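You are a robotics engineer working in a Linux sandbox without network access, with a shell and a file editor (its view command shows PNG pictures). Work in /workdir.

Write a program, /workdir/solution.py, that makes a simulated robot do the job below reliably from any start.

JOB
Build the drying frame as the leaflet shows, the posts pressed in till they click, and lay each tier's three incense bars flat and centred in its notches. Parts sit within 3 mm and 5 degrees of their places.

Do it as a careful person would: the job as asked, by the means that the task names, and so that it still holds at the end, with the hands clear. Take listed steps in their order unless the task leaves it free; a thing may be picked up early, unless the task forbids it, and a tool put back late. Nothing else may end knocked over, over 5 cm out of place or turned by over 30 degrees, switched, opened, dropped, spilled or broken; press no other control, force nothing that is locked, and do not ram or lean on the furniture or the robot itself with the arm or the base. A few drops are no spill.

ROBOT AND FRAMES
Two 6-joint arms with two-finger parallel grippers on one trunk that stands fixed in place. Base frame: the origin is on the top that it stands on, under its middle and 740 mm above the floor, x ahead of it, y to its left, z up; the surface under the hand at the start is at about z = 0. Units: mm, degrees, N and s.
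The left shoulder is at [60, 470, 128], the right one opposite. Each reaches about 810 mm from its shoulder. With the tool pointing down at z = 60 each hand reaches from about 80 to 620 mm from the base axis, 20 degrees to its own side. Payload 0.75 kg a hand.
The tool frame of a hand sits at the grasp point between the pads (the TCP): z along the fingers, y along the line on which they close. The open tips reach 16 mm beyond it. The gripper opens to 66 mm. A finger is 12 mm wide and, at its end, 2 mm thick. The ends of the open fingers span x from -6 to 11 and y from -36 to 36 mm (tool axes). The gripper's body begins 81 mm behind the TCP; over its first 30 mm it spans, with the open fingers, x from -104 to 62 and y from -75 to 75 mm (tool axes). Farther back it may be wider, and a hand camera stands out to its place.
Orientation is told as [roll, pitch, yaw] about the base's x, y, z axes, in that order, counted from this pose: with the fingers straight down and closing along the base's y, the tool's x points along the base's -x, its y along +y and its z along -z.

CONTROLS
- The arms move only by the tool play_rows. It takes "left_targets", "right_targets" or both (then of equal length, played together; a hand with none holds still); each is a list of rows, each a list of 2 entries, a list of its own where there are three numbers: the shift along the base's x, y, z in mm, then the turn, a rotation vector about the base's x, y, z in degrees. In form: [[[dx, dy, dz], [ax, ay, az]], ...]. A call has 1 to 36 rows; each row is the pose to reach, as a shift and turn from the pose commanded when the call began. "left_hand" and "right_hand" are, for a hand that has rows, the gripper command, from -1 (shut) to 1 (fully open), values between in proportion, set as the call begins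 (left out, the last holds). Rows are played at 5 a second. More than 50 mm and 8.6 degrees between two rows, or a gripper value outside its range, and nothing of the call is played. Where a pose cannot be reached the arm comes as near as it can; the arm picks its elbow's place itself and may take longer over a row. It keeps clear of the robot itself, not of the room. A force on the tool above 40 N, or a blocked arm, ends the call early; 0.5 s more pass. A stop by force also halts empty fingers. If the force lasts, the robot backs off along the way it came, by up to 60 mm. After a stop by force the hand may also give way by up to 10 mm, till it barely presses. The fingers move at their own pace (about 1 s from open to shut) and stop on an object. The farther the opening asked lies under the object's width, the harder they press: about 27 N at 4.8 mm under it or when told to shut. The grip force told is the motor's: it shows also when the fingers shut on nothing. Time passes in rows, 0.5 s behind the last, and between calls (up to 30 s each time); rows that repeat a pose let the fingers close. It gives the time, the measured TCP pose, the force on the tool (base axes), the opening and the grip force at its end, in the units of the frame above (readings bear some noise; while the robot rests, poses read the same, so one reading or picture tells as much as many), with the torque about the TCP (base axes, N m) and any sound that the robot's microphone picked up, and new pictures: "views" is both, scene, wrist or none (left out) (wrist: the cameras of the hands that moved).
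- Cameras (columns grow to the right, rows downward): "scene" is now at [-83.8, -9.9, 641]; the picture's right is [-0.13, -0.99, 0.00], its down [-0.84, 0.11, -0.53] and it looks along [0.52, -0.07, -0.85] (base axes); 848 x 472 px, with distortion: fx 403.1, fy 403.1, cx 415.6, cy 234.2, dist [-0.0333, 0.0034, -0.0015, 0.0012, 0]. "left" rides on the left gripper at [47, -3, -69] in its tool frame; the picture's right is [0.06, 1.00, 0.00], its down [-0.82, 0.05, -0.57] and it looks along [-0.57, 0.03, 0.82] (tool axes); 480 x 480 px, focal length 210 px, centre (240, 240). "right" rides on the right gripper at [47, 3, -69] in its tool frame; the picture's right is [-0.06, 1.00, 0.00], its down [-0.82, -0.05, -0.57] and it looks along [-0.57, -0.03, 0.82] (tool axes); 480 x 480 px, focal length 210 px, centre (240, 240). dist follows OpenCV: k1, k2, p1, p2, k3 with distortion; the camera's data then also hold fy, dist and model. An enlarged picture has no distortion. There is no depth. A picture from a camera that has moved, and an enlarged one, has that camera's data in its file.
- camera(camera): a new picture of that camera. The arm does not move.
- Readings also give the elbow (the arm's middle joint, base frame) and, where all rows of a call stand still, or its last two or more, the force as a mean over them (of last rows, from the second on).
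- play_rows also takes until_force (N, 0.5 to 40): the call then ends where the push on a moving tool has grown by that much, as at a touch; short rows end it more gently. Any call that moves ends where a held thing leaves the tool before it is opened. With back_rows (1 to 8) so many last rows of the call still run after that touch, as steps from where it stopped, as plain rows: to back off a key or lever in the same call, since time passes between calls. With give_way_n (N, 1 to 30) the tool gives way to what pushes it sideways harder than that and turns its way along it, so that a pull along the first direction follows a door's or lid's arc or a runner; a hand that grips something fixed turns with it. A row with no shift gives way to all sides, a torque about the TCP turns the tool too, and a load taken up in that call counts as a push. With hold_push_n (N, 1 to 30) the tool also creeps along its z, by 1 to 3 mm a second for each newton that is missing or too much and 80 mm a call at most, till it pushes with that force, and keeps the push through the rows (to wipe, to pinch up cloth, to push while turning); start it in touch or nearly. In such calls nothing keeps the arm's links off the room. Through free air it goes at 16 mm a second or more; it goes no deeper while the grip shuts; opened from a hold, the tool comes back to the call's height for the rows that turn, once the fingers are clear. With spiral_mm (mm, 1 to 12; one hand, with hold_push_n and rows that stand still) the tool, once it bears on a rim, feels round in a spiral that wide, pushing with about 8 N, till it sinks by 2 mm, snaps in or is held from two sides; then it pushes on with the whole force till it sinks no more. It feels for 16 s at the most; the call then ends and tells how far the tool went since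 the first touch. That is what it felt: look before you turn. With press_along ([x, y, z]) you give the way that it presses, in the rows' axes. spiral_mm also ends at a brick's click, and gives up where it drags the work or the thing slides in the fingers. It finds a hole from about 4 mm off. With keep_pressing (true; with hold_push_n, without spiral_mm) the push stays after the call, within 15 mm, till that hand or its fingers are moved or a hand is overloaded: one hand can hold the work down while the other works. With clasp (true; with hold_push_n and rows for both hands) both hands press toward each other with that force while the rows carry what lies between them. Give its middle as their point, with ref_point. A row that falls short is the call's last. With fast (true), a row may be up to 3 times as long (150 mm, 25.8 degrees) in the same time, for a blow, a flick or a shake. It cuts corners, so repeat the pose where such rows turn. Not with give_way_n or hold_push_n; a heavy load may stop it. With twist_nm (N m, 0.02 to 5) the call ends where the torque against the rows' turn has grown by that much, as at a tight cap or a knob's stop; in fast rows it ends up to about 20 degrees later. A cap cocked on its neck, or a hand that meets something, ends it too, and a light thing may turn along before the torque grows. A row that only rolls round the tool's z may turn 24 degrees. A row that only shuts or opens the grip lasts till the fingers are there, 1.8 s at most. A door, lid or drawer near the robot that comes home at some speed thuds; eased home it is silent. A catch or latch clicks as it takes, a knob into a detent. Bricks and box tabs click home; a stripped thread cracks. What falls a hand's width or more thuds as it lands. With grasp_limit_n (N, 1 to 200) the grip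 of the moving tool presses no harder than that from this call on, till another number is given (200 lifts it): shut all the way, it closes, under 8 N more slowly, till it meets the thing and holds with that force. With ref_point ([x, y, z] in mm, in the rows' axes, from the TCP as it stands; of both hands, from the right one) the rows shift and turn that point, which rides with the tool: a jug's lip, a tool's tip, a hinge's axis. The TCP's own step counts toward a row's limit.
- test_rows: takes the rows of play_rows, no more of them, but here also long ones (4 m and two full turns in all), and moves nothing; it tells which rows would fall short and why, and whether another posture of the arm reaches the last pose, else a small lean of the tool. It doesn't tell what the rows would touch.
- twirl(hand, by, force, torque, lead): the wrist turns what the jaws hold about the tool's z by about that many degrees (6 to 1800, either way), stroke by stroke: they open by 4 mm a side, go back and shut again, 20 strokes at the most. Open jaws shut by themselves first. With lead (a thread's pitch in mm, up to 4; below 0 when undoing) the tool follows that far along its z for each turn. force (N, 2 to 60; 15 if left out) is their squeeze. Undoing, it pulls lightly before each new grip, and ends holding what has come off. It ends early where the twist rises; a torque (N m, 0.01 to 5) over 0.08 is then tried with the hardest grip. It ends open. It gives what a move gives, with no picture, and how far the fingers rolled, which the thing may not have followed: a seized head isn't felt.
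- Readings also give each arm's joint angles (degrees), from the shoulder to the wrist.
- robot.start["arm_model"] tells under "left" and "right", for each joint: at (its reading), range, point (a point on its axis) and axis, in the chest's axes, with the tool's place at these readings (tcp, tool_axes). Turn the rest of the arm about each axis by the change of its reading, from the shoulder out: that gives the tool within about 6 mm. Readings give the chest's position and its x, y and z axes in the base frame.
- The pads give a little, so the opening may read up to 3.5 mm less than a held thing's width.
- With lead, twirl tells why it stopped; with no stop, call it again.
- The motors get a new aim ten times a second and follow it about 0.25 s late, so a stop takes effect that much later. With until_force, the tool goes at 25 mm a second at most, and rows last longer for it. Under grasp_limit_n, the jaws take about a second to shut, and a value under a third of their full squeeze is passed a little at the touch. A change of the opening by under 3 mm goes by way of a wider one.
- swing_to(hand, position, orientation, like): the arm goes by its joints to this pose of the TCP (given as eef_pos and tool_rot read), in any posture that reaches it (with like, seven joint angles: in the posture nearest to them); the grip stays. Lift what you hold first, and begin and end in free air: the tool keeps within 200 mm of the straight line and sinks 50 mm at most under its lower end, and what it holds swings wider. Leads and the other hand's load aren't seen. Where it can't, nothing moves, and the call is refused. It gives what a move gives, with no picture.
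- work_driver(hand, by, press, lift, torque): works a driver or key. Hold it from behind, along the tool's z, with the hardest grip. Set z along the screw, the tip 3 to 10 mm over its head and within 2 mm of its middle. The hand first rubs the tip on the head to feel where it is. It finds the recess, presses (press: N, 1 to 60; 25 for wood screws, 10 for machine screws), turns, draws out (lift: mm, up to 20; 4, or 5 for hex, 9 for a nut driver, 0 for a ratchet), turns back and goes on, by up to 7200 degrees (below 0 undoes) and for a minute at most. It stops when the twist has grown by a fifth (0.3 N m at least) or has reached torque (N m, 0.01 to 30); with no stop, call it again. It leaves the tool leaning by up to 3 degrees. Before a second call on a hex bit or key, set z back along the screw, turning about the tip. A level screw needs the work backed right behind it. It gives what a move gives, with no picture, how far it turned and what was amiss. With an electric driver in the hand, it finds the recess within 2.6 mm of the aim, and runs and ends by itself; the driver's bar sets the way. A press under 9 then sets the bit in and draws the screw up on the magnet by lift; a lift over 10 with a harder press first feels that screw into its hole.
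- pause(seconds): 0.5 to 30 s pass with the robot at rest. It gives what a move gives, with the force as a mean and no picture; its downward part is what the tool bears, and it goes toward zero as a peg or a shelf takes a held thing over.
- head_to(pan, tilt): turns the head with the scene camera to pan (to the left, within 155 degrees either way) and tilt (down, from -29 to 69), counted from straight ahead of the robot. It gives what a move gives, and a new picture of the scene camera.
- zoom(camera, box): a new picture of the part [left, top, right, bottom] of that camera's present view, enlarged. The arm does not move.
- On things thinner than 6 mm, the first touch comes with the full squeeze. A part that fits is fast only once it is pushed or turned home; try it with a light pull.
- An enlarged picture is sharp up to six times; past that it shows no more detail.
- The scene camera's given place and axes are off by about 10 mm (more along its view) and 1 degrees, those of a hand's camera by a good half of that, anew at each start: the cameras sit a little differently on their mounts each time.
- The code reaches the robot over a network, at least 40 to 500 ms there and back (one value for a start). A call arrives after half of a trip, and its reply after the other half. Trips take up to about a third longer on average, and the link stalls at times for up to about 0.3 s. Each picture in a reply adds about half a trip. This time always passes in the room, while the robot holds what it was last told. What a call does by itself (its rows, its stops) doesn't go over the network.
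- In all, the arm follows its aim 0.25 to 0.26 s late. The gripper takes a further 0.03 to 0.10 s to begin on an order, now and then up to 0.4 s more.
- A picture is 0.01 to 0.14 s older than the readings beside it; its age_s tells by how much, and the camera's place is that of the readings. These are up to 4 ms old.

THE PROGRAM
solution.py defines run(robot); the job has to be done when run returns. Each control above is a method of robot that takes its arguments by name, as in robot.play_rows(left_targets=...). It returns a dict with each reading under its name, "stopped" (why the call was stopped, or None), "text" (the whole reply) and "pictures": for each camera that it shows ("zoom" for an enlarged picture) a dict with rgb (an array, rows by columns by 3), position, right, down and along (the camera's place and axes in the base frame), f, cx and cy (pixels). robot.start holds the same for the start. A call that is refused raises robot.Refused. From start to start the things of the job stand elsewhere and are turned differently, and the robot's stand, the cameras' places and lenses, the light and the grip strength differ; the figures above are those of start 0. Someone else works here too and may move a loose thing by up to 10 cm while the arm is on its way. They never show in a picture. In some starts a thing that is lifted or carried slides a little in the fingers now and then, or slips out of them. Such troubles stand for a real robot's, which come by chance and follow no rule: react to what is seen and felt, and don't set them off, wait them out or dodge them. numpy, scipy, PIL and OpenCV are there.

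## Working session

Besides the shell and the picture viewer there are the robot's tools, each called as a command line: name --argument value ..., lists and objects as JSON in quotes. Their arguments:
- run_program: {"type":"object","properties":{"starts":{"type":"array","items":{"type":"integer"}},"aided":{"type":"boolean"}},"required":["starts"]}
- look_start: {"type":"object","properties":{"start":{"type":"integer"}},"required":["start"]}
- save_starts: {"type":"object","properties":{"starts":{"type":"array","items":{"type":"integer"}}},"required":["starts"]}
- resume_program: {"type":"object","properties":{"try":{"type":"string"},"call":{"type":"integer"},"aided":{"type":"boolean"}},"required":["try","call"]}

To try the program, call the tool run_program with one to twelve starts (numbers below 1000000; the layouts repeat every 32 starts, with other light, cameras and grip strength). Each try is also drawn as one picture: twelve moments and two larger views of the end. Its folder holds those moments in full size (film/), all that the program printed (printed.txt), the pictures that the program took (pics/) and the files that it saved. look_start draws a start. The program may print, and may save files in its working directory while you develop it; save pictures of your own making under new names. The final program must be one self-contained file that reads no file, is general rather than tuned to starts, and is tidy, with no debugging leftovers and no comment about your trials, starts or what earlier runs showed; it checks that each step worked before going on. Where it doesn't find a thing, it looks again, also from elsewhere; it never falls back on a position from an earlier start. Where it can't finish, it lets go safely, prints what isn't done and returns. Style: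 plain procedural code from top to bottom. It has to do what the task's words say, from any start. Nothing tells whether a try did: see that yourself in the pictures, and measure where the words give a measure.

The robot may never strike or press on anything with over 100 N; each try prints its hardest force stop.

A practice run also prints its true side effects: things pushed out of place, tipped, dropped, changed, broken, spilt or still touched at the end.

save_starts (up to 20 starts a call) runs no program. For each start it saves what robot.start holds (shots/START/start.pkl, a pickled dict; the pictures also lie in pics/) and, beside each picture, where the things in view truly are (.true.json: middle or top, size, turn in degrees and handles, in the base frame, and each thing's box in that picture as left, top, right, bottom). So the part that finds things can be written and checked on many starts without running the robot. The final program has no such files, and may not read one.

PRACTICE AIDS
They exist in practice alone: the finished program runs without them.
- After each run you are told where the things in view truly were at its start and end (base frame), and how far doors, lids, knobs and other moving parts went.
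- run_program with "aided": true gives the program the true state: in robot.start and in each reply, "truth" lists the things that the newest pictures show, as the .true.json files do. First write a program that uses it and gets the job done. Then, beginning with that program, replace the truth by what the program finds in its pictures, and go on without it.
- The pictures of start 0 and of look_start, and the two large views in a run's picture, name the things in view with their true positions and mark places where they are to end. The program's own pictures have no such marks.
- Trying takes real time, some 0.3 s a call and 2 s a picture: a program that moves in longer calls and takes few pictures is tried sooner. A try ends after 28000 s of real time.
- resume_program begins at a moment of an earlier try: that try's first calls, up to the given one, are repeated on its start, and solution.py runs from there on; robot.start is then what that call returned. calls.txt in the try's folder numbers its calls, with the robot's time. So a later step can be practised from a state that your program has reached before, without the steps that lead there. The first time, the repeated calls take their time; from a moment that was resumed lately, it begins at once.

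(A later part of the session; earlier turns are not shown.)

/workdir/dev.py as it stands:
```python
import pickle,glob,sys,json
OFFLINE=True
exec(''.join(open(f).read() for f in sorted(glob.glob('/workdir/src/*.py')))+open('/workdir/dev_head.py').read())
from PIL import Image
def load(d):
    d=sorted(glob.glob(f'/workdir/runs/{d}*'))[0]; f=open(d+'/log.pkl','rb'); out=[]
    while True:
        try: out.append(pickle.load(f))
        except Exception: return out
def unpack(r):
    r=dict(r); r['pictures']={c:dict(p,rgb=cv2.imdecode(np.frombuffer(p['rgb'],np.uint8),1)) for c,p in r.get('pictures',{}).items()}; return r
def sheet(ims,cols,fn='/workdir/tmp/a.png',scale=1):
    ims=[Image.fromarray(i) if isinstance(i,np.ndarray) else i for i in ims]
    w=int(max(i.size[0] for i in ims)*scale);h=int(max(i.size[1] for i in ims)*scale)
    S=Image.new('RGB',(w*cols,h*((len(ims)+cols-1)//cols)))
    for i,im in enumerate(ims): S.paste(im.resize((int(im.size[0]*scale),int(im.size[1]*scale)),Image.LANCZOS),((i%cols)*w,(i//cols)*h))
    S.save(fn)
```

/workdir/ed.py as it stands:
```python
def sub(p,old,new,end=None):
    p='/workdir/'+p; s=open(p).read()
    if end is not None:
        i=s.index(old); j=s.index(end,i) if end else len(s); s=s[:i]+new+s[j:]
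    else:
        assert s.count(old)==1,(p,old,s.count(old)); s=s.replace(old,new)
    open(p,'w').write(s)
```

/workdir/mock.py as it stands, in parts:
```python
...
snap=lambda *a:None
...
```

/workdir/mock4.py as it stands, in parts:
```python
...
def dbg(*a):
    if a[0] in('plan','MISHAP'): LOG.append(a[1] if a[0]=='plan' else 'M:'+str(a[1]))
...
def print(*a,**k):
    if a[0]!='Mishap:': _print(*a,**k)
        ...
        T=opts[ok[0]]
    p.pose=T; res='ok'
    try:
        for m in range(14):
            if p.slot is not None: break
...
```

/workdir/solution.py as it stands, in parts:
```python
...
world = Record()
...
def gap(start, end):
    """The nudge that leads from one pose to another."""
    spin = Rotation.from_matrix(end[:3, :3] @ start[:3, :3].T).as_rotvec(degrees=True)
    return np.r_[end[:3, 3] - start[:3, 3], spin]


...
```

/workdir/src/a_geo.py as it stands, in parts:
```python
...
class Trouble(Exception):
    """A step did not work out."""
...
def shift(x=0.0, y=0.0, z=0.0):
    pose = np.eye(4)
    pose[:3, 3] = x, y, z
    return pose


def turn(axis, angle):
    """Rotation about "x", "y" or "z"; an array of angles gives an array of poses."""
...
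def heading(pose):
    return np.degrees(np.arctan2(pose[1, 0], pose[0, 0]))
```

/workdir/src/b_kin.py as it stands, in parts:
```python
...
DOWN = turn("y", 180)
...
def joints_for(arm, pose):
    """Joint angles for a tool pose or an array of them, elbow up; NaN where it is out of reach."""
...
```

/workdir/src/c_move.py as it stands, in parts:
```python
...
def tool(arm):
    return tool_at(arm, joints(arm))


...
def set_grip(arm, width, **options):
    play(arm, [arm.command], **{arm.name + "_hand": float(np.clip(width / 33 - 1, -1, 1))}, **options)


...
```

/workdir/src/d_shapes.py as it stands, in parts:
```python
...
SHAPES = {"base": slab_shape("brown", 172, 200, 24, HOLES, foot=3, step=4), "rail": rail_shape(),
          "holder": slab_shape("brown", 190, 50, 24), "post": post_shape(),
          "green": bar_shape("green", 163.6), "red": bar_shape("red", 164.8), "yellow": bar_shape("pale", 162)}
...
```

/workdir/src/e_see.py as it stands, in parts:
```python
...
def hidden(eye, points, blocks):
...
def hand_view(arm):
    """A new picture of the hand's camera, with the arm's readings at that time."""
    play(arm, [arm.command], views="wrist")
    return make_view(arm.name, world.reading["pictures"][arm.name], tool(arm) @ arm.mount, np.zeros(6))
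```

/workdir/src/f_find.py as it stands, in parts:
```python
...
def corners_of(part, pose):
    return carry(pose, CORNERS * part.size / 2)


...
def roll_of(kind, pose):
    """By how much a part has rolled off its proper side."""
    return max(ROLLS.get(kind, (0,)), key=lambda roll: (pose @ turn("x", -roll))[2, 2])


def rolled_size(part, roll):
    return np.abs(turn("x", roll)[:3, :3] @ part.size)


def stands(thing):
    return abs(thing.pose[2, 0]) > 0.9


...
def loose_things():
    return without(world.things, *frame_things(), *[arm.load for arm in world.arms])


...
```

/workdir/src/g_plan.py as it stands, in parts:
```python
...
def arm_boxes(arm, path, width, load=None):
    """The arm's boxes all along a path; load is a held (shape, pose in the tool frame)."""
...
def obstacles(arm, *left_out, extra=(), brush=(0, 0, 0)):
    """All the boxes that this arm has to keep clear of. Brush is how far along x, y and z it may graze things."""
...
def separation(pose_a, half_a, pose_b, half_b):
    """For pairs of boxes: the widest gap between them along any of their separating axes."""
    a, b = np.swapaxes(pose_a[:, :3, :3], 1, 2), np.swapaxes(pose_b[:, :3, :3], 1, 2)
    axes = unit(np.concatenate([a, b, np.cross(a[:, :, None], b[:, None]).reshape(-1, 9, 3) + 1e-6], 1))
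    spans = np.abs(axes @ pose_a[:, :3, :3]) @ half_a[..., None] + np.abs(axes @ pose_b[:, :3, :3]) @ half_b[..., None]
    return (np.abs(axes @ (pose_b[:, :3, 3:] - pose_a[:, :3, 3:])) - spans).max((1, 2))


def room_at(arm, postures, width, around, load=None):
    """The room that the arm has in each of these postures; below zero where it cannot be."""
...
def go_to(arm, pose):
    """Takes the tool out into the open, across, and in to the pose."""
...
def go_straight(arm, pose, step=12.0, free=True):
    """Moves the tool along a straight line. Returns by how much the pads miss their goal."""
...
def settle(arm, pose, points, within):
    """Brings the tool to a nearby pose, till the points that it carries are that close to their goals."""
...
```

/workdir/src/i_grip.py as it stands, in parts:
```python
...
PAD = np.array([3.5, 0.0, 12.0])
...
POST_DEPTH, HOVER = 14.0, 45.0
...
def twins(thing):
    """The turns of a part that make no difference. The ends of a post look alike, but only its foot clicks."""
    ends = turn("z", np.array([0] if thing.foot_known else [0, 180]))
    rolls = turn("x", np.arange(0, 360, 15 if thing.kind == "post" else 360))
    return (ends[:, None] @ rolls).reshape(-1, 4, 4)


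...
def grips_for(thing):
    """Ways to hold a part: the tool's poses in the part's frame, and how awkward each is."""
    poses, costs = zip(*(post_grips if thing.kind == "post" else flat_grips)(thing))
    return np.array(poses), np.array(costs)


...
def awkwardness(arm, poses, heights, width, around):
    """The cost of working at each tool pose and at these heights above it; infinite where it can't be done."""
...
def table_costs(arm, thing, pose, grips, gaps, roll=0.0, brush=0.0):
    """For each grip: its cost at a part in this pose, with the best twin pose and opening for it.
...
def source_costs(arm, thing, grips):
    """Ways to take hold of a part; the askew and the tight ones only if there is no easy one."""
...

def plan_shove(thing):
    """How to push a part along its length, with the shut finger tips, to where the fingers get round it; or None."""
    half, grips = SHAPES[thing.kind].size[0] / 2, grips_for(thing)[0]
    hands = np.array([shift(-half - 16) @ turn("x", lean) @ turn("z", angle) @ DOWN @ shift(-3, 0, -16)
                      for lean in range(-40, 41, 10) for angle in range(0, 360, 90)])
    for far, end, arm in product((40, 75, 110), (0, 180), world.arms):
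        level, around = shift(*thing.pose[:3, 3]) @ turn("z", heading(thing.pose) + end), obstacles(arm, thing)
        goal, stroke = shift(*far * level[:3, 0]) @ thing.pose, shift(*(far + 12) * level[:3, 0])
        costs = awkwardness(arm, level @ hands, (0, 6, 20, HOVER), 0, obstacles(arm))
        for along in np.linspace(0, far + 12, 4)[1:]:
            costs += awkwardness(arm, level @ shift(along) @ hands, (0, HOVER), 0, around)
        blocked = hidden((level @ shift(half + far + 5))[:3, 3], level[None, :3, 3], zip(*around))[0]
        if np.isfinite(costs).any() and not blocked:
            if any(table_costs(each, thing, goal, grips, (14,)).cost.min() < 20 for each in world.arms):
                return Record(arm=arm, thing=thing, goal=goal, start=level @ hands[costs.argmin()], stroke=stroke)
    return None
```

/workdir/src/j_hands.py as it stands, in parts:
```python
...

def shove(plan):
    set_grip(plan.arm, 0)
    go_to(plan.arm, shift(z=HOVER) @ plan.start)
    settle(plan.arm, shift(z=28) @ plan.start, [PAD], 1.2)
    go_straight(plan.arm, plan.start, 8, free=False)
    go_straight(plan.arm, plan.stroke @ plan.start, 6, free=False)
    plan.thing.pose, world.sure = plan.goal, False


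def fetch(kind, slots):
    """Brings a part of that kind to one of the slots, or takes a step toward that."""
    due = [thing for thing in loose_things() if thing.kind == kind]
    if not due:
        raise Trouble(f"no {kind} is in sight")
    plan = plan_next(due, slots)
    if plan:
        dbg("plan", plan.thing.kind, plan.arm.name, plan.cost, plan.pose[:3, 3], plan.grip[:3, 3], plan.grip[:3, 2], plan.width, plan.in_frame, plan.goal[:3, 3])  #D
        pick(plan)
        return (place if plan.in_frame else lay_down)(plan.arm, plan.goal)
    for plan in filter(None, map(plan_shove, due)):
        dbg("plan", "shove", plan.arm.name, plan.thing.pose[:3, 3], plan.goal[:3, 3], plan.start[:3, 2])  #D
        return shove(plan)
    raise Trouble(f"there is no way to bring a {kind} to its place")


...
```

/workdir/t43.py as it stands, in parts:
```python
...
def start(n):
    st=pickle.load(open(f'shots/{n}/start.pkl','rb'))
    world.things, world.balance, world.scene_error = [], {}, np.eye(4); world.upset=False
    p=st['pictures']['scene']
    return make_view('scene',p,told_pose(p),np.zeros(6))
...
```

```bash
cd /workdir && tail -5 tmp/m0.txt | cut -c1-200; pgrep -f mock4; cat > e3.py <<'EOF'
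from ed import sub
I='src/i_grip.py'
sub(I,'def plan_shove(thing):','''def plan_shove(thing):
    """How to push a part from its end, with the shut finger tips, to where the fingers get round it; or None.
    A slanting push swings that end out from what the part lies against."""
    length, grips = SHAPES[thing.kind].size[0], grips_for(thing)[0]
    hands = np.array([shift(-15) @ turn("x", lean) @ turn("y", rake) @ turn("z", angle) @ DOWN @ shift(-3, 0, -16)
                      for lean, rake, angle in product(range(-45, 46, 15), (-20, 0, 20), range(0, 360, 45))])
    for far, slant, end, arm in product((30, 60, 100), (0.4, -0.4, 0), (0, 180), world.arms):
        tail = shift(*thing.pose[:3, 3]) @ turn("z", heading(thing.pose) + end) @ shift(-length / 2)
        way, around = np.array([far, far * slant, 0]), obstacles(arm, thing)
        goal = tail @ shift(*way) @ turn("z", -np.degrees(far * slant / length)) @ inv(tail) @ thing.pose
        if hidden((tail @ shift(length + far + 3))[:3, 3], thing.pose[None, :3, 3], zip(*around))[0]:
            continue
        costs = awkwardness(arm, tail @ hands, (0, 6, 20, HOVER), 0, obstacles(arm))
        for share in (0.25, 0.5, 0.75, 1):
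            left = np.isfinite(costs)
            costs[left] += awkwardness(arm, tail @ shift(*share * way + [11, 0, 0]) @ hands[left], (0, HOVER), 0, around)
        if np.isfinite(costs).any() and any(table_costs(each, thing, goal, grips, (14, 8)).cost.min() < 25 for each in world.arms):
            path = [tail @ shift(*step) @ hands[costs.argmin()] for step in ([0, 0, 0], [11, 0, 0], way + [11, 0, 0])]
            return Record(arm=arm, thing=thing, goal=goal, path=path)
    return None
''','')
J='src/j_hands.py'
sub(J,'''    go_to(plan.arm, shift(z=HOVER) @ plan.start)''','''    go_to(plan.arm, shift(z=HOVER) @ plan.path[0])
    settle(plan.arm, shift(z=28) @ plan.path[0], [PAD], 1.2)
    for pose in plan.path:
        go_straight(plan.arm, pose, 7, free=False)
''','    plan.thing.pose, world.sure')
sub(J,'plan.start[:3, 2]','plan.path[0][:3, 2]')
s=open('mock4.py').read()
s=s.replace("    p.pose=T; res='ok'\n","    p.pose=T; res='ok'\n    if os.environ.get('ONLY') and f'{s}/{trial}' not in os.environ['ONLY'].split(): continue\n").replace("LOG=[]","LOG=[]; import os")
open('mock4.py','w').write(s)
EOF
python3 e3.py; tail -3 src/i_grip.py; (ONLY="1/3 0/4 1/5" timeout 500 python3 mock4.py 8 0 1 > tmp/m0.txt 2>&1 &) ; ONLY="3/0 3/1 3/4 3/5 4/2 4/5 5/1" timeout 560 python3 mock4.py 8 3 4 5 > tmp/m1.txt 2>&1; sleep 5; cat tmp/m0.txt tmp/m1.txt | cut -c1-230
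```

```text
1 7 0 [298. 103.] -98 gap 0.3 ok post post 20s
2 0 3 [383. 165.] 6 gap 0.5 ok rail post 8s
2 1 3 [361. 221.] 141 gap 0.3 ok post 15s
2 2 2 [376. 211.] 178 gap 0.2 ok post 3s
2 3 2 [280.  47.] -91 gap 0.2 ok post 3s
11562
11564
            path = [tail @ shift(*step) @ hands[costs.argmin()] for step in ([0, 0, 0], [11, 0, 0], way + [11, 0, 0])]
            return Record(arm=arm, thing=thing, goal=goal, path=path)
    return None
0 4 0 [384.  72.] 6 gap 0.8 ok post post post rail shove post 45s
1 3 1 [601. 183.] 180 gap 0.1 FAIL post post M:there is no way to bring a post to its place M:there is no way to bring a post to its place 19s
1 5 3 [507. 186.] 19 gap 0.4 ok post post 16s

2 5 0 [478. 126.] 42 gap 0.3 ok post 23s
2 6 1 [394. 248.] -173 gap 0.6 ok post post 36s
2 7 3 [369. 335.] -14 gap 0.1 ok post 5s
3 0 3 [479.  62.] -8 gap 0.8 FAIL rail M:there is no way to bring a post to its place M:there is no way to bring a post to its place 18s
3 1 1 [529. 154.] 91 gap 0.1 ok post post rail green shove post 35s
3 4 2 [564. 232.] -15 gap 0.1 FAIL post green M:there is no way to bring a post to its place M:there is no way to bring a post to its place 15s
3 5 3 [598. 194.] 171 gap 0.2 FAIL M:there is no way to bring a post to its place M:there is no way to bring a post to its place 6s
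4 2 3 [525.  66.] 90 gap 0.2 FAIL rail rail M:there is no way to bring a post to its place M:there is no way to bring a post to its place 15s
4 5 3 [417. 284.] -170 gap 0.1 ok shove post 9s
5 1 2 [363. 258.] -176 gap 0.7 ok post green shove post 19s
```

```bash
cd /workdir && cat > e3.py <<'EOF'
s=open('mock4.py').read()
s+='''    if res!='ok': pickle.dump({k:v for k,v in world.__dict__.items() if k!='robot'},open(f'tmp/case_{s}_{trial}.pkl','wb'))
'''
open('mock4.py','w').write(s)
EOF
python3 e3.py; (ONLY="1/3 4/2" timeout 500 python3 mock4.py 8 1 4 > tmp/m0.txt 2>&1 &) ; ONLY="3/0 3/4 3/5" timeout 560 python3 mock4.py 8 3 > tmp/m1.txt 2>&1; sleep 10; cat > t51.py <<'EOF'
exec(open('dev.py').read())
ims=[]
for f in sorted(glob.glob('tmp/case_*.pkl')):
    world.__dict__.update(pickle.load(open(f,'rb'))); im=np.full((400,480,3),255,np.uint8)
    px=lambda P:np.c_[(380-P[:,1])*0.9,(720-P[:,0])*0.9].round().astype(np.int32)
    for t in world.things:
        cv2.polylines(im,[cv2.convexHull(px(corners_of(SHAPES[t.kind],t.pose)))],True,(255,0,0) if t.kind=='post' else (0,0,0))
    foot,low,high=world.leaflet; cv2.polylines(im,[px(np.array([[foot,low],[foot,high],[foot+91,high],[foot+91,low]]))],True,(0,0,255)); cv2.putText(im,f[9:-4]+f' {foot:.0f} {low:.0f} {high:.0f} far {world.far:.0f}',(5,15),0,.5,(0,0,0))
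    ims.append(im)
sheet(ims,3)
EOF
python3 t51.py; cat t24.py | head -30
```

```text
exec(open('dev.py').read())
import time
KN={'base':'base','rail':'rail','pine':'green','rose':'red','sandal':'yellow','holder':'holder','post':'post'}
def truth_world(s):
    world.reading=pickle.load(open(f'shots/{s}/start.pkl','rb')); world.things=[]; world.balance={}; world.scene_error=np.eye(4)
    world.arms=[new_arm(n) for n in SIDES]
    for arm in world.arms:
        arm.mount=built_mount(arm); arm.rest=joints_for(arm, shift(290, 400 * SIDES[arm.name], 275) @ DOWN)
    seen=[]
    for f in glob.glob(f'shots/{s}/pics/*.true.json'):
        for x in json.load(open(f))['things']:
            if (x['name'],x['centre']) in seen: continue
            seen.append((x['name'],x['centre']))
            k=[b for n,b in KN.items() if n in x['name']]
            if not k: print('??',x); continue
            k=k[0]; P=shift(*x['centre'][:2],SHAPES[k].size[2]/2)@turn('z',x['yaw']+(90 if k=='base' else 0))
            if k=='post': P=shift(*x['centre'])@STANDING
            add_thing(k,P)
    world.base=things_of('base')[0]; world.base.pose=shift(*world.base.pose[:3, 3]) @ turn("z", (heading(world.base.pose) + 90) % 180 - 90)
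    p=world.reading['pictures']['scene']; v=make_view('scene',p,told_pose(p),np.zeros(6)); find_table(v)
    world.far=max(world.far,world.base.pose[0,3]+320); world.leaflet=(world.base.pose[0,3]+115,world.base.pose[1,3]-220,world.base.pose[1,3]+220); world.right=-600
    global dbg
    add_thing('holder',pickle.load(open(f'shots/{s%32}/holder.pkl','rb')))
    for h in things_of('holder'):
        for seat in HOLDER_SEATS: add_thing('post',h.pose@seat)
    return v

def lean_of(T): return round(np.degrees(np.arccos(-T[2,2])))
if __name__=='__main__':
  for s in map(int,sys.argv[1:]):
```

View /workdir/tmp/a.png

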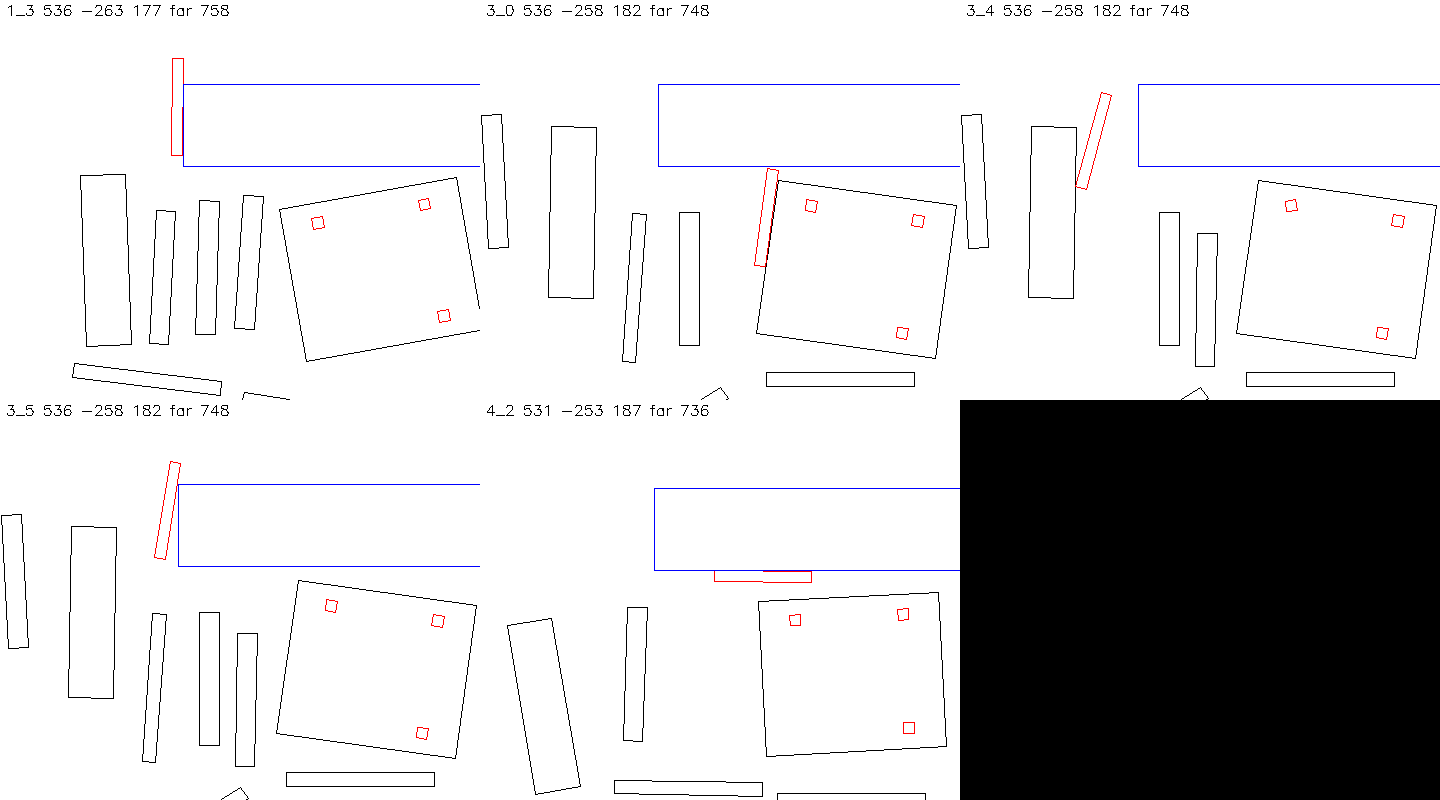

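```bash
cd /workdir && cp src/i_grip.py tmp/i_grip_endpush.py && cp src/j_hands.py tmp/j_hands_endpush.py && cat > e3.py <<'EOF'
from ed import sub
I='src/i_grip.py'
sub(I,'def plan_shove(thing):','''def plan_drag(thing):
    """How to drag a part along its length, under the shut finger tips, to where the fingers get round it; or None."""
    length, _, height = rolled_size(SHAPES[thing.kind], roll_of(thing.kind, thing.pose))
    level, grips = shift(*thing.pose[:3, 3]) @ turn("z", heading(thing.pose)), grips_for(thing)[0]
    tips = product((-0.37, 0, 0.37), range(-30, 31, 10), (-20, 0, 20), (90, -90))
    hands = np.array([level @ shift(along * length) @ turn("x", lean) @ shift(z=height / 2) @ turn("y", rake)
                      @ turn("z", angle) @ DOWN @ shift(-3, 0, -16) for along, lean, rake, angle in tips])
    for far, end, arm in product((40, 70, 100, 140, 190), (-1, 1), world.arms):
        way, around = end * level[:3, 0], obstacles(arm, thing)
        goal = shift(*far * way) @ thing.pose
        if not hidden(goal[:3, 3] + way * length / 2, level[None, :3, 3], zip(*around))[0]:
            costs = sum(awkwardness(arm, shift(*step * way) @ hands, (0, 10, HOVER), 0, around) for step in np.linspace(0, far, 5))
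            if np.isfinite(costs).any() and any(table_costs(each, thing, goal, grips, (14, 8)).cost.min() < 25 for each in world.arms):
                return Record(arm=arm, thing=thing, goal=goal, touch=hands[costs.argmin()])
    return None
''','')
J='src/j_hands.py'
sub(J,'def shove(plan):','''def drag(plan):
    """The soft arm bears on the part with a few newtons when it is sent a little too deep."""
    arm, thing, pressing = plan.arm, plan.thing, shift(z=-5) @ plan.touch
    set_grip(arm, 0)
    go_to(arm, shift(z=20) @ plan.touch)
    settle(arm, shift(z=8) @ plan.touch, [PAD], 1.2)
    go_straight(arm, pressing, 6, free=False)
    dbg("drag", gap(plan.touch, tool(arm)), world.reading[arm.name + "_force"])  #D
    snap("drag", [hand_view(arm)], [])  #D
    go_straight(arm, plan.goal @ inv(thing.pose) @ pressing, 8, free=False)
    dbg("dragged", gap(plan.touch, tool(arm)), world.reading[arm.name + "_force"])  #D
    snap("drag", [hand_view(arm)], [])  #D
    go_straight(arm, shift(z=20) @ tool(arm), 8, free=False)
    thing.pose, world.sure = plan.goal, False


''','def fetch(')
sub(J,'''    for plan in filter(None, map(plan_shove, due)):''','''    for plan in filter(None, map(plan_drag, due)):
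        dbg("plan", "drag", plan.arm.name, plan.thing.pose[:3, 3], plan.goal[:3, 3], plan.touch[:3, 3], plan.touch[:3, 2])  #D
        return drag(plan)
''','    raise Trouble(f"there is no way')
EOF
python3 e3.py; rm tmp/case_*; (ONLY="1/3 4/2 4/5 0/4" timeout 500 python3 mock4.py 8 0 1 4 > tmp/m0.txt 2>&1 &) ; ONLY="3/0 3/1 3/4 3/5 5/1" timeout 560 python3 mock4.py 8 3 5 > tmp/m1.txt 2>&1; sleep 20; cat tmp/m0.txt tmp/m1.txt | cut -c1-200
```

```text
0 4 0 [384.  72.] 6 gap 0.8 ok post post post rail drag post 33s
1 3 1 [601. 183.] 180 gap 0.1 ok post post drag post 17s
4 2 3 [525.  66.] 90 gap 0.2 FAIL rail rail M:there is no way to bring a post to its place M:there is no way to bring a post to its place 14s
4 5 3 [417. 284.] -170 gap 0.1 ok drag post 8s
3 0 3 [479.  62.] -8 gap 0.8 ok rail drag post 17s
3 1 1 [529. 154.] 91 gap 0.1 ok post post rail green drag post 28s
3 4 2 [564. 232.] -15 gap 0.1 FAIL post green M:there is no way to bring a post to its place M:there is no way to bring a post to its place 11s
3 5 3 [598. 194.] 171 gap 0.2 ok drag post 5s
5 1 2 [363. 258.] -176 gap 0.7 ok post green drag post 17s
```

```bash
cd /workdir && pgrep -af "mock|python3" | head; ls tmp/case_*; grep -n "def plan_drag" -A18 src/i_grip.py; grep -n "def drag" -A36 src/j_hands.py
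```

```text
tmp/case_3_4.pkl
tmp/case_4_2.pkl
207:def plan_drag(thing):
208-    """How to drag a part along its length, under the shut finger tips, to where the fingers get round it; or None."""
209-    length, _, height = rolled_size(SHAPES[thing.kind], roll_of(thing.kind, thing.pose))
210-    level, grips = shift(*thing.pose[:3, 3]) @ turn("z", heading(thing.pose)), grips_for(thing)[0]
211-    tips = product((-0.37, 0, 0.37), range(-30, 31, 10), (-20, 0, 20), (90, -90))
212-    hands = np.array([level @ shift(along * length) @ turn("x", lean) @ shift(z=height / 2) @ turn("y", rake)
213-                      @ turn("z", angle) @ DOWN @ shift(-3, 0, -16) for along, lean, rake, angle in tips])
214-    for far, end, arm in product((40, 70, 100, 140, 190), (-1, 1), world.arms):
215-        way, around = end * level[:3, 0], obstacles(arm, thing)
216-        goal = shift(*far * way) @ thing.pose
217-        if not hidden(goal[:3, 3] + way * length / 2, level[None, :3, 3], zip(*around))[0]:
218-            costs = sum(awkwardness(arm, shift(*step * way) @ hands, (0, 10, HOVER), 0, around) for step in np.linspace(0, far, 5))
219-            if np.isfinite(costs).any() and any(table_costs(each, thing, goal, grips, (14, 8)).cost.min() < 25 for each in world.arms):
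220-                return Record(arm=arm, thing=thing, goal=goal, touch=hands[costs.argmin()])
221-    return None
221:def drag(plan):
222-    """The soft arm bears on the part with a few newtons when it is sent a little too deep."""
223-    arm, thing, pressing = plan.arm, plan.thing, shift(z=-5) @ plan.touch
224-    set_grip(arm, 0)
225-    go_to(arm, shift(z=20) @ plan.touch)
226-    settle(arm, shift(z=8) @ plan.touch, [PAD], 1.2)
227-    go_straight(arm, pressing, 6, free=False)
228-    dbg("drag", gap(plan.touch, tool(arm)), world.reading[arm.name + "_force"])  #D
229-    snap("drag", [hand_view(arm)], [])  #D
230-    go_straight(arm, plan.goal @ inv(thing.pose) @ pressing, 8, free=False)
231-    dbg("dragged", gap(plan.touch, tool(arm)), world.reading[arm.name + "_force"])  #D
232-    snap("drag", [hand_view(arm)], [])  #D
233-    go_straight(arm, shift(z=20) @ tool(arm), 8, free=False)
234-    thing.pose, world.sure = plan.goal, False
235-
236-
237-def fetch(kind, slots):
238-    """Brings a part of that kind to one of the slots, or takes a step toward that."""
239-    due = [thing for thing in loose_things() if thing.kind == kind]
240-    if not due:
241-        raise Trouble(f"no {kind} is in sight")
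242-    plan = plan_next(due, slots)
243-    if plan:
244-        dbg("plan", plan.thing.kind, plan.arm.name, plan.cost, plan.pose[:3, 3], plan.grip[:3, 3], plan.grip[:3, 2], plan.width, plan.in_frame, plan.goal[:3, 3])  #D
245-        pick(plan)
246-        return (place if plan.in_frame else lay_down)(plan.arm, plan.goal)
247-    for plan in filter(None, map(plan_drag, due)):
248-        dbg("plan", "drag", plan.arm.name, plan.thing.pose[:3, 3], plan.goal[:3, 3], plan.touch[:3, 3], plan.touch[:3, 2])  #D
249-        return drag(plan)
250-    raise Trouble(f"there is no way to bring a {kind} to its place")
251-
252-
253-def deliver(arm, slots):
254-    """Puts the held part into the slot that suits the grip best, or down if there is none."""
255-    options = [slot_costs(arm, arm.load, slot, inv(arm.in_hand)[None]) for slot in slots]
256-    best = min(options, key=lambda each: each.cost[0], default=None)
257-    arm.setbacks += 1
```

```bash
cd /workdir && cat > t52.py <<'EOF'
exec(open('dev.py').read())
for f in sorted(glob.glob('tmp/case_*.pkl')):
    world.__dict__.update(pickle.load(open(f,'rb'))); print(f)
    post=[t for t in loose_things() if t.kind=='post' and not stands(t)][0]; grips=grips_for(post); arm=world.arms[0]; part=SHAPES['post']
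    print([ (w.cost.min()) for w in source_costs(arm,post,grips[0])])
    for brush in (0,8):
      around=obstacles(arm,post,extra=[(part,post.pose)],brush=np.array([brush,brush,0]))
      poses=((post.pose@twins(post))[:,None]@grips[0]).reshape(-1,4,4)
      rooms=np.array([room_at(arm,joints_for(arm,shift(z=h)@poses),20,around) for h in (0,6,20,45)])
      for i in np.argsort(-rooms.min(0))[:2]:
        q=joints_for(arm,poses[i]); print(brush,rooms[:,i],poses[i][:3,3],poses[i][:3,2],q)
        P,H=arm_boxes(arm,q,20); S=np.array([[separation(P[0,a][None],H[a][None],around[0][b][None],around[1][b][None])[0] for b in range(len(around[0]))] for a in range(len(H))])
        print('   ',[(int(a),int(b),float(round(S[a,b],1))) for a,b in zip(*np.nonzero(S<2.5))][:8], len(around[0]))
    length,height=108,12; level=shift(*post.pose[:3,3])@turn('z',heading(post.pose))
    tips = product((-0.37, 0, 0.37), range(-30, 31, 10), (-20, 0, 20), (90, -90))
    hands = np.array([level @ shift(along * length) @ turn("x", lean) @ shift(z=height / 2) @ turn("y", rake) @ turn("z", angle) @ DOWN @ shift(-3, 0, -16) for along, lean, rake, angle in tips])
    for far,end in product((40,70,100,140,190),(-1,1)):
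        way, around = end * level[:3, 0], obstacles(arm, post); goal = shift(*far * way) @ post.pose
        costs = sum(awkwardness(arm, shift(*step * way) @ hands, (0, 10, HOVER), 0, around) for step in np.linspace(0, far, 5))
        print(far,end,hidden(goal[:3, 3] + way * length / 2, level[None, :3, 3], zip(*around))[0],costs.min(),table_costs(arm,post,goal,grips[0],(14,8)).cost.min())
EOF
python3 t52.py
```

```text
tmp/case_3_4.pkl
[np.float64(inf), np.float64(inf), np.float64(inf)]
0 [-0.1   2.57  7.77 13.81] [598.8  226.16  19.37] [ 0.18 -0.31 -0.93] [-19.92  43.76  65.26 -16.1   55.47   0.79]
    [(12, 0, -0.1), (16, 44, 2.5)] 49
0 [-1. -1. -1. -1.] [576.02 225.4   -5.87] [0.32 0.17 0.93] [-31.64    nan    nan    nan    nan    nan]
    [] 49
8 [0.33 0.98 4.05 4.05] [559.27 233.29  19.84] [ 0.25 -0.07 -0.97] [-26.39  36.66  76.98   3.63  51.68 -12.94]
    [(15, 44, 0.6), (16, 44, 0.3)] 49
8 [0.33 1.41 1.41 1.41] [568.92 230.64  19.84] [ 0.25 -0.07 -0.97] [-26.18  38.55  73.52   3.48  53.23 -12.57]
    [(2, 3, 1.4), (16, 44, 0.3)] 49
40 -1 True inf inf
40 1 False 6.706316830509662 inf
70 -1 True inf inf
70 1 False inf inf
100 -1 True inf inf
100 1 False inf inf
140 -1 True inf inf
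140 1 True inf inf
190 -1 True inf 1.9001286969419342
190 1 True inf inf
tmp/case_4_2.pkl
[np.float64(inf), np.float64(inf), np.float64(inf)]
0 [-1. -1. -1. -1.] [535.77  34.42   9.05] [-0.97  0.   -0.26] [-33.14    nan    nan    nan    nan    nan]
    [] 49
0 [-1. -1. -1. -1.] [538.34  44.55   9.73] [-0.89  0.39 -0.24] [-37.46    nan    nan    nan    nan    nan]
    [] 49
8 [-1. -1. -1. -1.] [535.77  34.42   9.05] [-0.97  0.   -0.26] [-33.14    nan    nan    nan    nan    nan]
    [] 49
8 [-1. -1. -1. -1.] [538.34  44.55   9.73] [-0.89  0.39 -0.24] [-37.46    nan    nan    nan    nan    nan]
    [] 49
40 -1 False inf inf
40 1 False 1.6718719334493977 inf
70 -1 False inf inf
70 1 False inf inf
100 -1 False inf inf
100 1 False inf 5.447467547646472
140 -1 False inf inf
140 1 False inf 1.7808008809796811
190 -1 False inf inf
190 1 False inf 1.7808008809796763
```

```bash
cd /workdir && cat > t53.py <<'EOF'
exec(open('dev.py').read())
world.__dict__.update(pickle.load(open('tmp/case_4_2.pkl','rb')))
post=[t for t in loose_things() if t.kind=='post' and not stands(t)][0]; arm=world.arms[0]
length,height=108,12; level=shift(*post.pose[:3,3])@turn('z',heading(post.pose))
tips = list(product((-0.37, 0, 0.37), range(-30, 31, 10), (-20, 0, 20), (90, -90)))
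hands = np.array([level @ shift(along * length) @ turn("x", lean) @ shift(z=height / 2) @ turn("y", rake) @ turn("z", angle) @ DOWN @ shift(-3, 0, -16) for along, lean, rake, angle in tips])
around=obstacles(arm,post); way=level[:3,0]
for step in range(0,140,20):
    c=awkwardness(arm, shift(*step * way) @ hands, (0, 10, HOVER), 0, around); print(step,[tips[i] for i in np.flatnonzero(np.isfinite(c))][:12])
    if step==0: i0=c.argmin()
    q=joints_for(arm,shift(*step*way)@hands[i0]); P,H=arm_boxes(arm,q,0); S=np.array([[separation(P[0,a][None],H[a][None],around[0][b][None],around[1][b][None])[0] for b in range(len(around[0]))] for a in range(len(H))])
    print('   ',tips[i0],q,[(int(a),int(b),float(round(S[a,b],1))) for a,b in zip(*np.nonzero(S<2.5))][:8])
EOF
python3 t53.py
```

```text
0 [(0.37, -30, 20, 90), (0.37, -30, 20, -90), (0.37, -20, 20, 90), (0.37, -10, 20, 90)]
    (0.37, -20, 20, 90) [-36.57  34.94  82.6   -8.53  35.17 153.06] []
20 [(0, -30, 20, 90), (0, -30, 20, -90), (0, -20, 20, 90), (0, -10, 20, 90), (0.37, -30, 0, 90), (0.37, -30, 0, -90), (0.37, -30, 20, 90), (0.37, -30, 20, -90), (0.37, -20, 0, 90), (0.37, -20, 0, -90), (0.37, -20, 20, 90), (0.37, -10, 0, 90)]
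    (0.37, -20, 20, 90) [-34.62  32.95  86.22 -10.46  33.84 156.52] []
40 [(0, -30, 20, 90), (0, -30, 20, -90), (0, -20, 20, 90), (0, -10, 20, 90), (0.37, -30, 0, 90), (0.37, -30, 0, -90), (0.37, -30, 20, -90), (0.37, -20, 0, 90), (0.37, -20, 0, -90), (0.37, -20, 20, 90), (0.37, -10, 0, 90), (0.37, -10, 20, 90)]
    (0.37, -20, 20, 90) [-32.58  31.11  89.54 -12.53  32.74 160.21] []
60 [(-0.37, -30, 20, 90), (-0.37, -30, 20, -90), (-0.37, -20, 20, 90), (-0.37, -10, 20, 90), (0, -30, 0, 90), (0, -30, 0, -90), (0, -30, 20, 90), (0, -30, 20, -90), (0, -20, 0, 90), (0, -20, 0, -90), (0, -20, 20, 90), (0, -10, 0, 90)]
    (0.37, -20, 20, 90) [-30.45  29.43  92.56 -14.72  31.87 164.11] [(10, 39, 0.9)]
80 [(-0.37, -30, 20, 90), (-0.37, -30, 20, -90), (-0.37, -20, 20, 90), (-0.37, -10, 20, 90), (0, -30, 0, 90), (0, -30, 0, -90), (0, -30, 20, -90), (0, -20, 0, 90), (0, -20, 0, -90), (0, -20, 20, 90), (0, -10, 0, 90), (0, -10, 20, 90)]
    (0.37, -20, 20, 90) [-28.22  27.88  95.3  -17.    31.23 168.2 ] [(10, 39, 0.3), (16, 39, 0.9)]
100 [(-0.37, -30, 0, 90), (-0.37, -30, 0, -90), (-0.37, -30, 20, 90), (-0.37, -30, 20, -90), (-0.37, -20, 0, 90), (-0.37, -20, 0, -90), (-0.37, -20, 20, 90), (-0.37, -10, 0, 90), (-0.37, -10, 20, 90), (0, -30, -20, 90), (0, -30, -20, -90), (0, -30, 0, 90)]
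    (0.37, -20, 20, 90) [-25.89  26.47  97.78 -19.32  30.82 172.42] [(10, 39, 0.3), (16, 39, 0.3)]
120 [(-0.37, -30, 0, 90), (-0.37, -30, 0, -90), (-0.37, -30, 20, -90), (-0.37, -20, 0, 90), (-0.37, -20, 0, -90), (-0.37, -20, 20, 90), (-0.37, -10, 0, 90), (-0.37, -10, 20, 90), (0, -30, -20, -90), (0, -30, 0, -90), (0, -20, -20, 90), (0, -20, 0, -90)]
    (0.37, -20, 20, 90) [-23.47  25.2  100.01 -21.64  30.62 176.72] []
```

```bash
cd /workdir && ls && wc -l src/*.py && cat build.py && cat inject.py && cat dev_head.py
```

```text
body.py
build.py
cmp.py
dev.py
dev_head.py
e1.py
e2.py
e3.py
ed.py
explib.py
geo0.py
inject.py
kin0.py
lint.py
mk.sh
mock.py
mock2.py
mock3.py
mock4.py
old
pics
rp.py
runs
sheet.py
shots
solution.py
src
start0
t1.py
t10.py
t11.py
t12.py
t13.py
t14.py
t15.py
t16.py
t17.py
t18.py
t19.py
t2.py
t20.py
t21.py
t22.py
t23.py
t24.py
t25.py
t26.py
t27.py
t28.py
t29.py
t3.py
t30.py
t31.py
t32.py
t33.py
t34.py
t35.py
t36.py
t37.py
t38.py
t39.py
t4.py
t40.py
t41.py
t42.py
t43.py
t44.py
t45.py
t46.py
t47.py
t48.py
t49.py
t5.py
t50.py
t51.py
t52.py
t53.py
t6.py
t7.py
t8.py
t9.py
tmp
truth18.py
v.py
vis0.py
   77 src/a_geo.py
   79 src/b_kin.py
  136 src/c_move.py
  106 src/d_shapes.py
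  236 src/e_see.py
  447 src/f_find.py
  194 src/g_plan.py
  119 src/h_cal.py
  221 src/i_grip.py
  306 src/j_hands.py
  167 src/z_run.py
 2088 total
import sys,glob,re
"""python3 build.py final | dev [extra.py]"""
src=''.join(open(f).read() for f in sorted(glob.glob('src/*.py')))
if sys.argv[1]=='final':
    src=''.join(l for l in src.splitlines(True) if not re.search(r'#D$',l.rstrip()))
else:
    src+='\n'+open('dev_head.py').read()
    if len(sys.argv)>2: src+='\n'+open(sys.argv[2]).read()
    src+='''
_run=run
def run(robot):
    t=_time.time()
    try: _run(_Tap(robot))
    except Exception:
        import traceback; dbg(traceback.format_exc()); print(traceback.format_exc().splitlines()[-1])
    finally: dbg('real',_time.time()-t,'cpu',_time.process_time())
'''
open('solution.py','w').write(src)
# ---- practice only: lets parts fall on purpose
DROP_P=globals().get('DROP_P',0.5); STOP_AFTER=globals().get('STOP_AFTER',None); SEED=globals().get('SEED',0); DROP_MAX=globals().get('DROP_MAX',2)
_inj=Record(rng=None,armed=None,count={})
_pick0,_run_path0,_aim0,_adv0=pick,run_path,aim,advance
def _drop(arm,onward=None):
    _inj.armed=None; rng=_inj.rng; thing=arm.load
    if onward is not None and rng.random()<0.5:
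        for _ in range(10):
            T=nudged(tool(arm),np.r_[0,0,rng.uniform(0,25),rng.normal(size=2)*16,0]); line=tool_line(arm,tool(arm),T)
            if room_along(arm,line,opening(arm),obstacles(arm),load_of(arm)).min()>8: follow(arm,line); onward=None; break
    dbg('INJECT',thing.kind,(tool(arm)@arm.in_hand)[:3,3],(tool(arm)@arm.in_hand)[2,:3])
    arm.load=None; poses=[arm.command]*2
    if onward is not None and len(onward): poses=[nudged(arm.command,gap(tool(arm),T)) for T in tool_at(arm,onward[1::2][:3])] or poses
    play(arm,poses,**{arm.name+'_hand':float((opening(arm)+8)/33-1)})
    play(arm,[arm.command]*2); set_grip(arm,0); arm.load=thing; play(arm,[arm.command]*3)
    dbg('INJECT still held')
def pick(plan):
    _pick0(plan)
    if _inj.rng is None: _inj.rng=np.random.default_rng(int(abs(world.robot.start['left_eef_pos'][0])*10)+SEED)
    _inj.armed=None
    if plan.in_frame and _inj.count.get(_inj.step,0)<DROP_MAX and _inj.rng.random()<(DROP_P(*_inj.step) if callable(DROP_P) else DROP_P):
        _inj.count[_inj.step]=_inj.count.get(_inj.step,0)+1
        _inj.armed=_inj.rng.choice(['carry','hover','lift'],p=[.8,.13,.07])
        if _inj.armed=='lift': _drop(plan.arm)
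def run_path(arm,path,step=30.0):
    if arm.load and _inj.armed=='carry' and step==30 and len(path)>4:
        k=int(_inj.rng.uniform(0.05,1)*len(path))+1
        _run_path0(arm,path[:k]); _drop(arm,path[k:]); path=path[k-1:]
    _run_path0(arm,path,step)
def aim(arm,slot):
    if _inj.armed is not None: _drop(arm)
    return _aim0(arm,slot)
def advance():
    _inj.step=(steps_left() or [None])[0]
    if _inj.step and STOP_AFTER is not None and _inj.step[1]>STOP_AFTER: return True
    return _adv0()
# ---- development harness
import pickle as _pickle, time as _time
np.set_printoptions(precision=2, suppress=True, linewidth=200)
_LOG=[]; _TXT=open('dbg.txt','w') if not globals().get('OFFLINE') else None
def dbg(*a):
    t=world.reading['time_s'] if hasattr(world,'reading') else 0
    s=' '.join(f'{x:.2f}' if isinstance(x,float) else str(x) for x in a)
    if _TXT: _TXT.write(f'[{len(_LOG)} {t}] {s}\n'); _TXT.flush()
    else: print(f'[{len(_LOG)} {t}] {s}')
class _Tap:
    def __init__(s,r):
        s.r=r; s.start=r.start; s.Refused=r.Refused; s.f=open('log.pkl','wb'); s.put('start',{},r.start)
    def put(s,n,k,r):
        r=dict(r); r['pictures']={c:dict(p,rgb=cv2.imencode('.png',p['rgb'],[cv2.IMWRITE_PNG_COMPRESSION,1])[1].tobytes()) for c,p in r.get('pictures',{}).items()}
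        _pickle.dump((n,k,r),s.f); s.f.flush()
    def __getattr__(s,n):
        def call(**k):
            try: r=getattr(s.r,n)(**k)
            except s.Refused as e:
                _LOG.append(n); s.put(n,k,{'refused':str(e)}); dbg('REFUSED',n,str(e)[:300]); raise
            _LOG.append(n); s.put(n,k,r)
            if r.get('stopped'): dbg('STOPPED',r['stopped'])
            if r.get('heard'): dbg('SOUND',r['heard'])
            return r
        return call
def paint(view,bodies,v=0,scale=1):
    im=cv2.resize(view.rgb,None,fx=scale,fy=scale,interpolation=cv2.INTER_CUBIC)
    for b in bodies:
        if v in getattr(b,'dots',{}):
            for u,g in zip(*b.dots[v]):
                u=(u+.5)*scale-.5; cv2.circle(im,(int(u[0]*8),int(u[1]*8)),6,(0,255,0) if g else (255,0,255),-1,cv2.LINE_AA,3)
    return im
def snap(name,views,bodies):
    if globals().get('OFFLINE'): SNAPS.extend(paint(v,bodies,i,1) for i,v in enumerate(views)); return
    for i,v in enumerate(views): cv2.imwrite(f'v{len(_LOG):04d}_{name}{i}.jpg',paint(v,bodies,i,1)[...,::-1],[cv2.IMWRITE_JPEG_QUALITY,92])
SNAPS=[]
def checkpoint(*a):
    if globals().get('OFFLINE'): return
    d={k:v for k,v in world.__dict__.items() if k not in('robot','shots','reading')}
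    d['scene']=Record(**{k:v for k,v in world.scene.__dict__.items() if k in('eye','f','centre','size')})
    _pickle.dump(d,open(f'w{len(_LOG):04d}.pkl','wb'))
if not globals().get('OFFLINE'):
    _wake_up,_get_bearings=wake_up,get_bearings
    def wake_up(robot):
        if not globals().get('RESUME'): return _wake_up(robot)
        world.__dict__.update(_pickle.load(open(RESUME,'rb'))); world.robot=robot; world.reading=robot.start
        _LOG.extend([0]*int(RESUME[-8:-4])); world.reading=robot.pause(seconds=0.5)
    def get_bearings():
        if not globals().get('RESUME'): _get_bearings()
```

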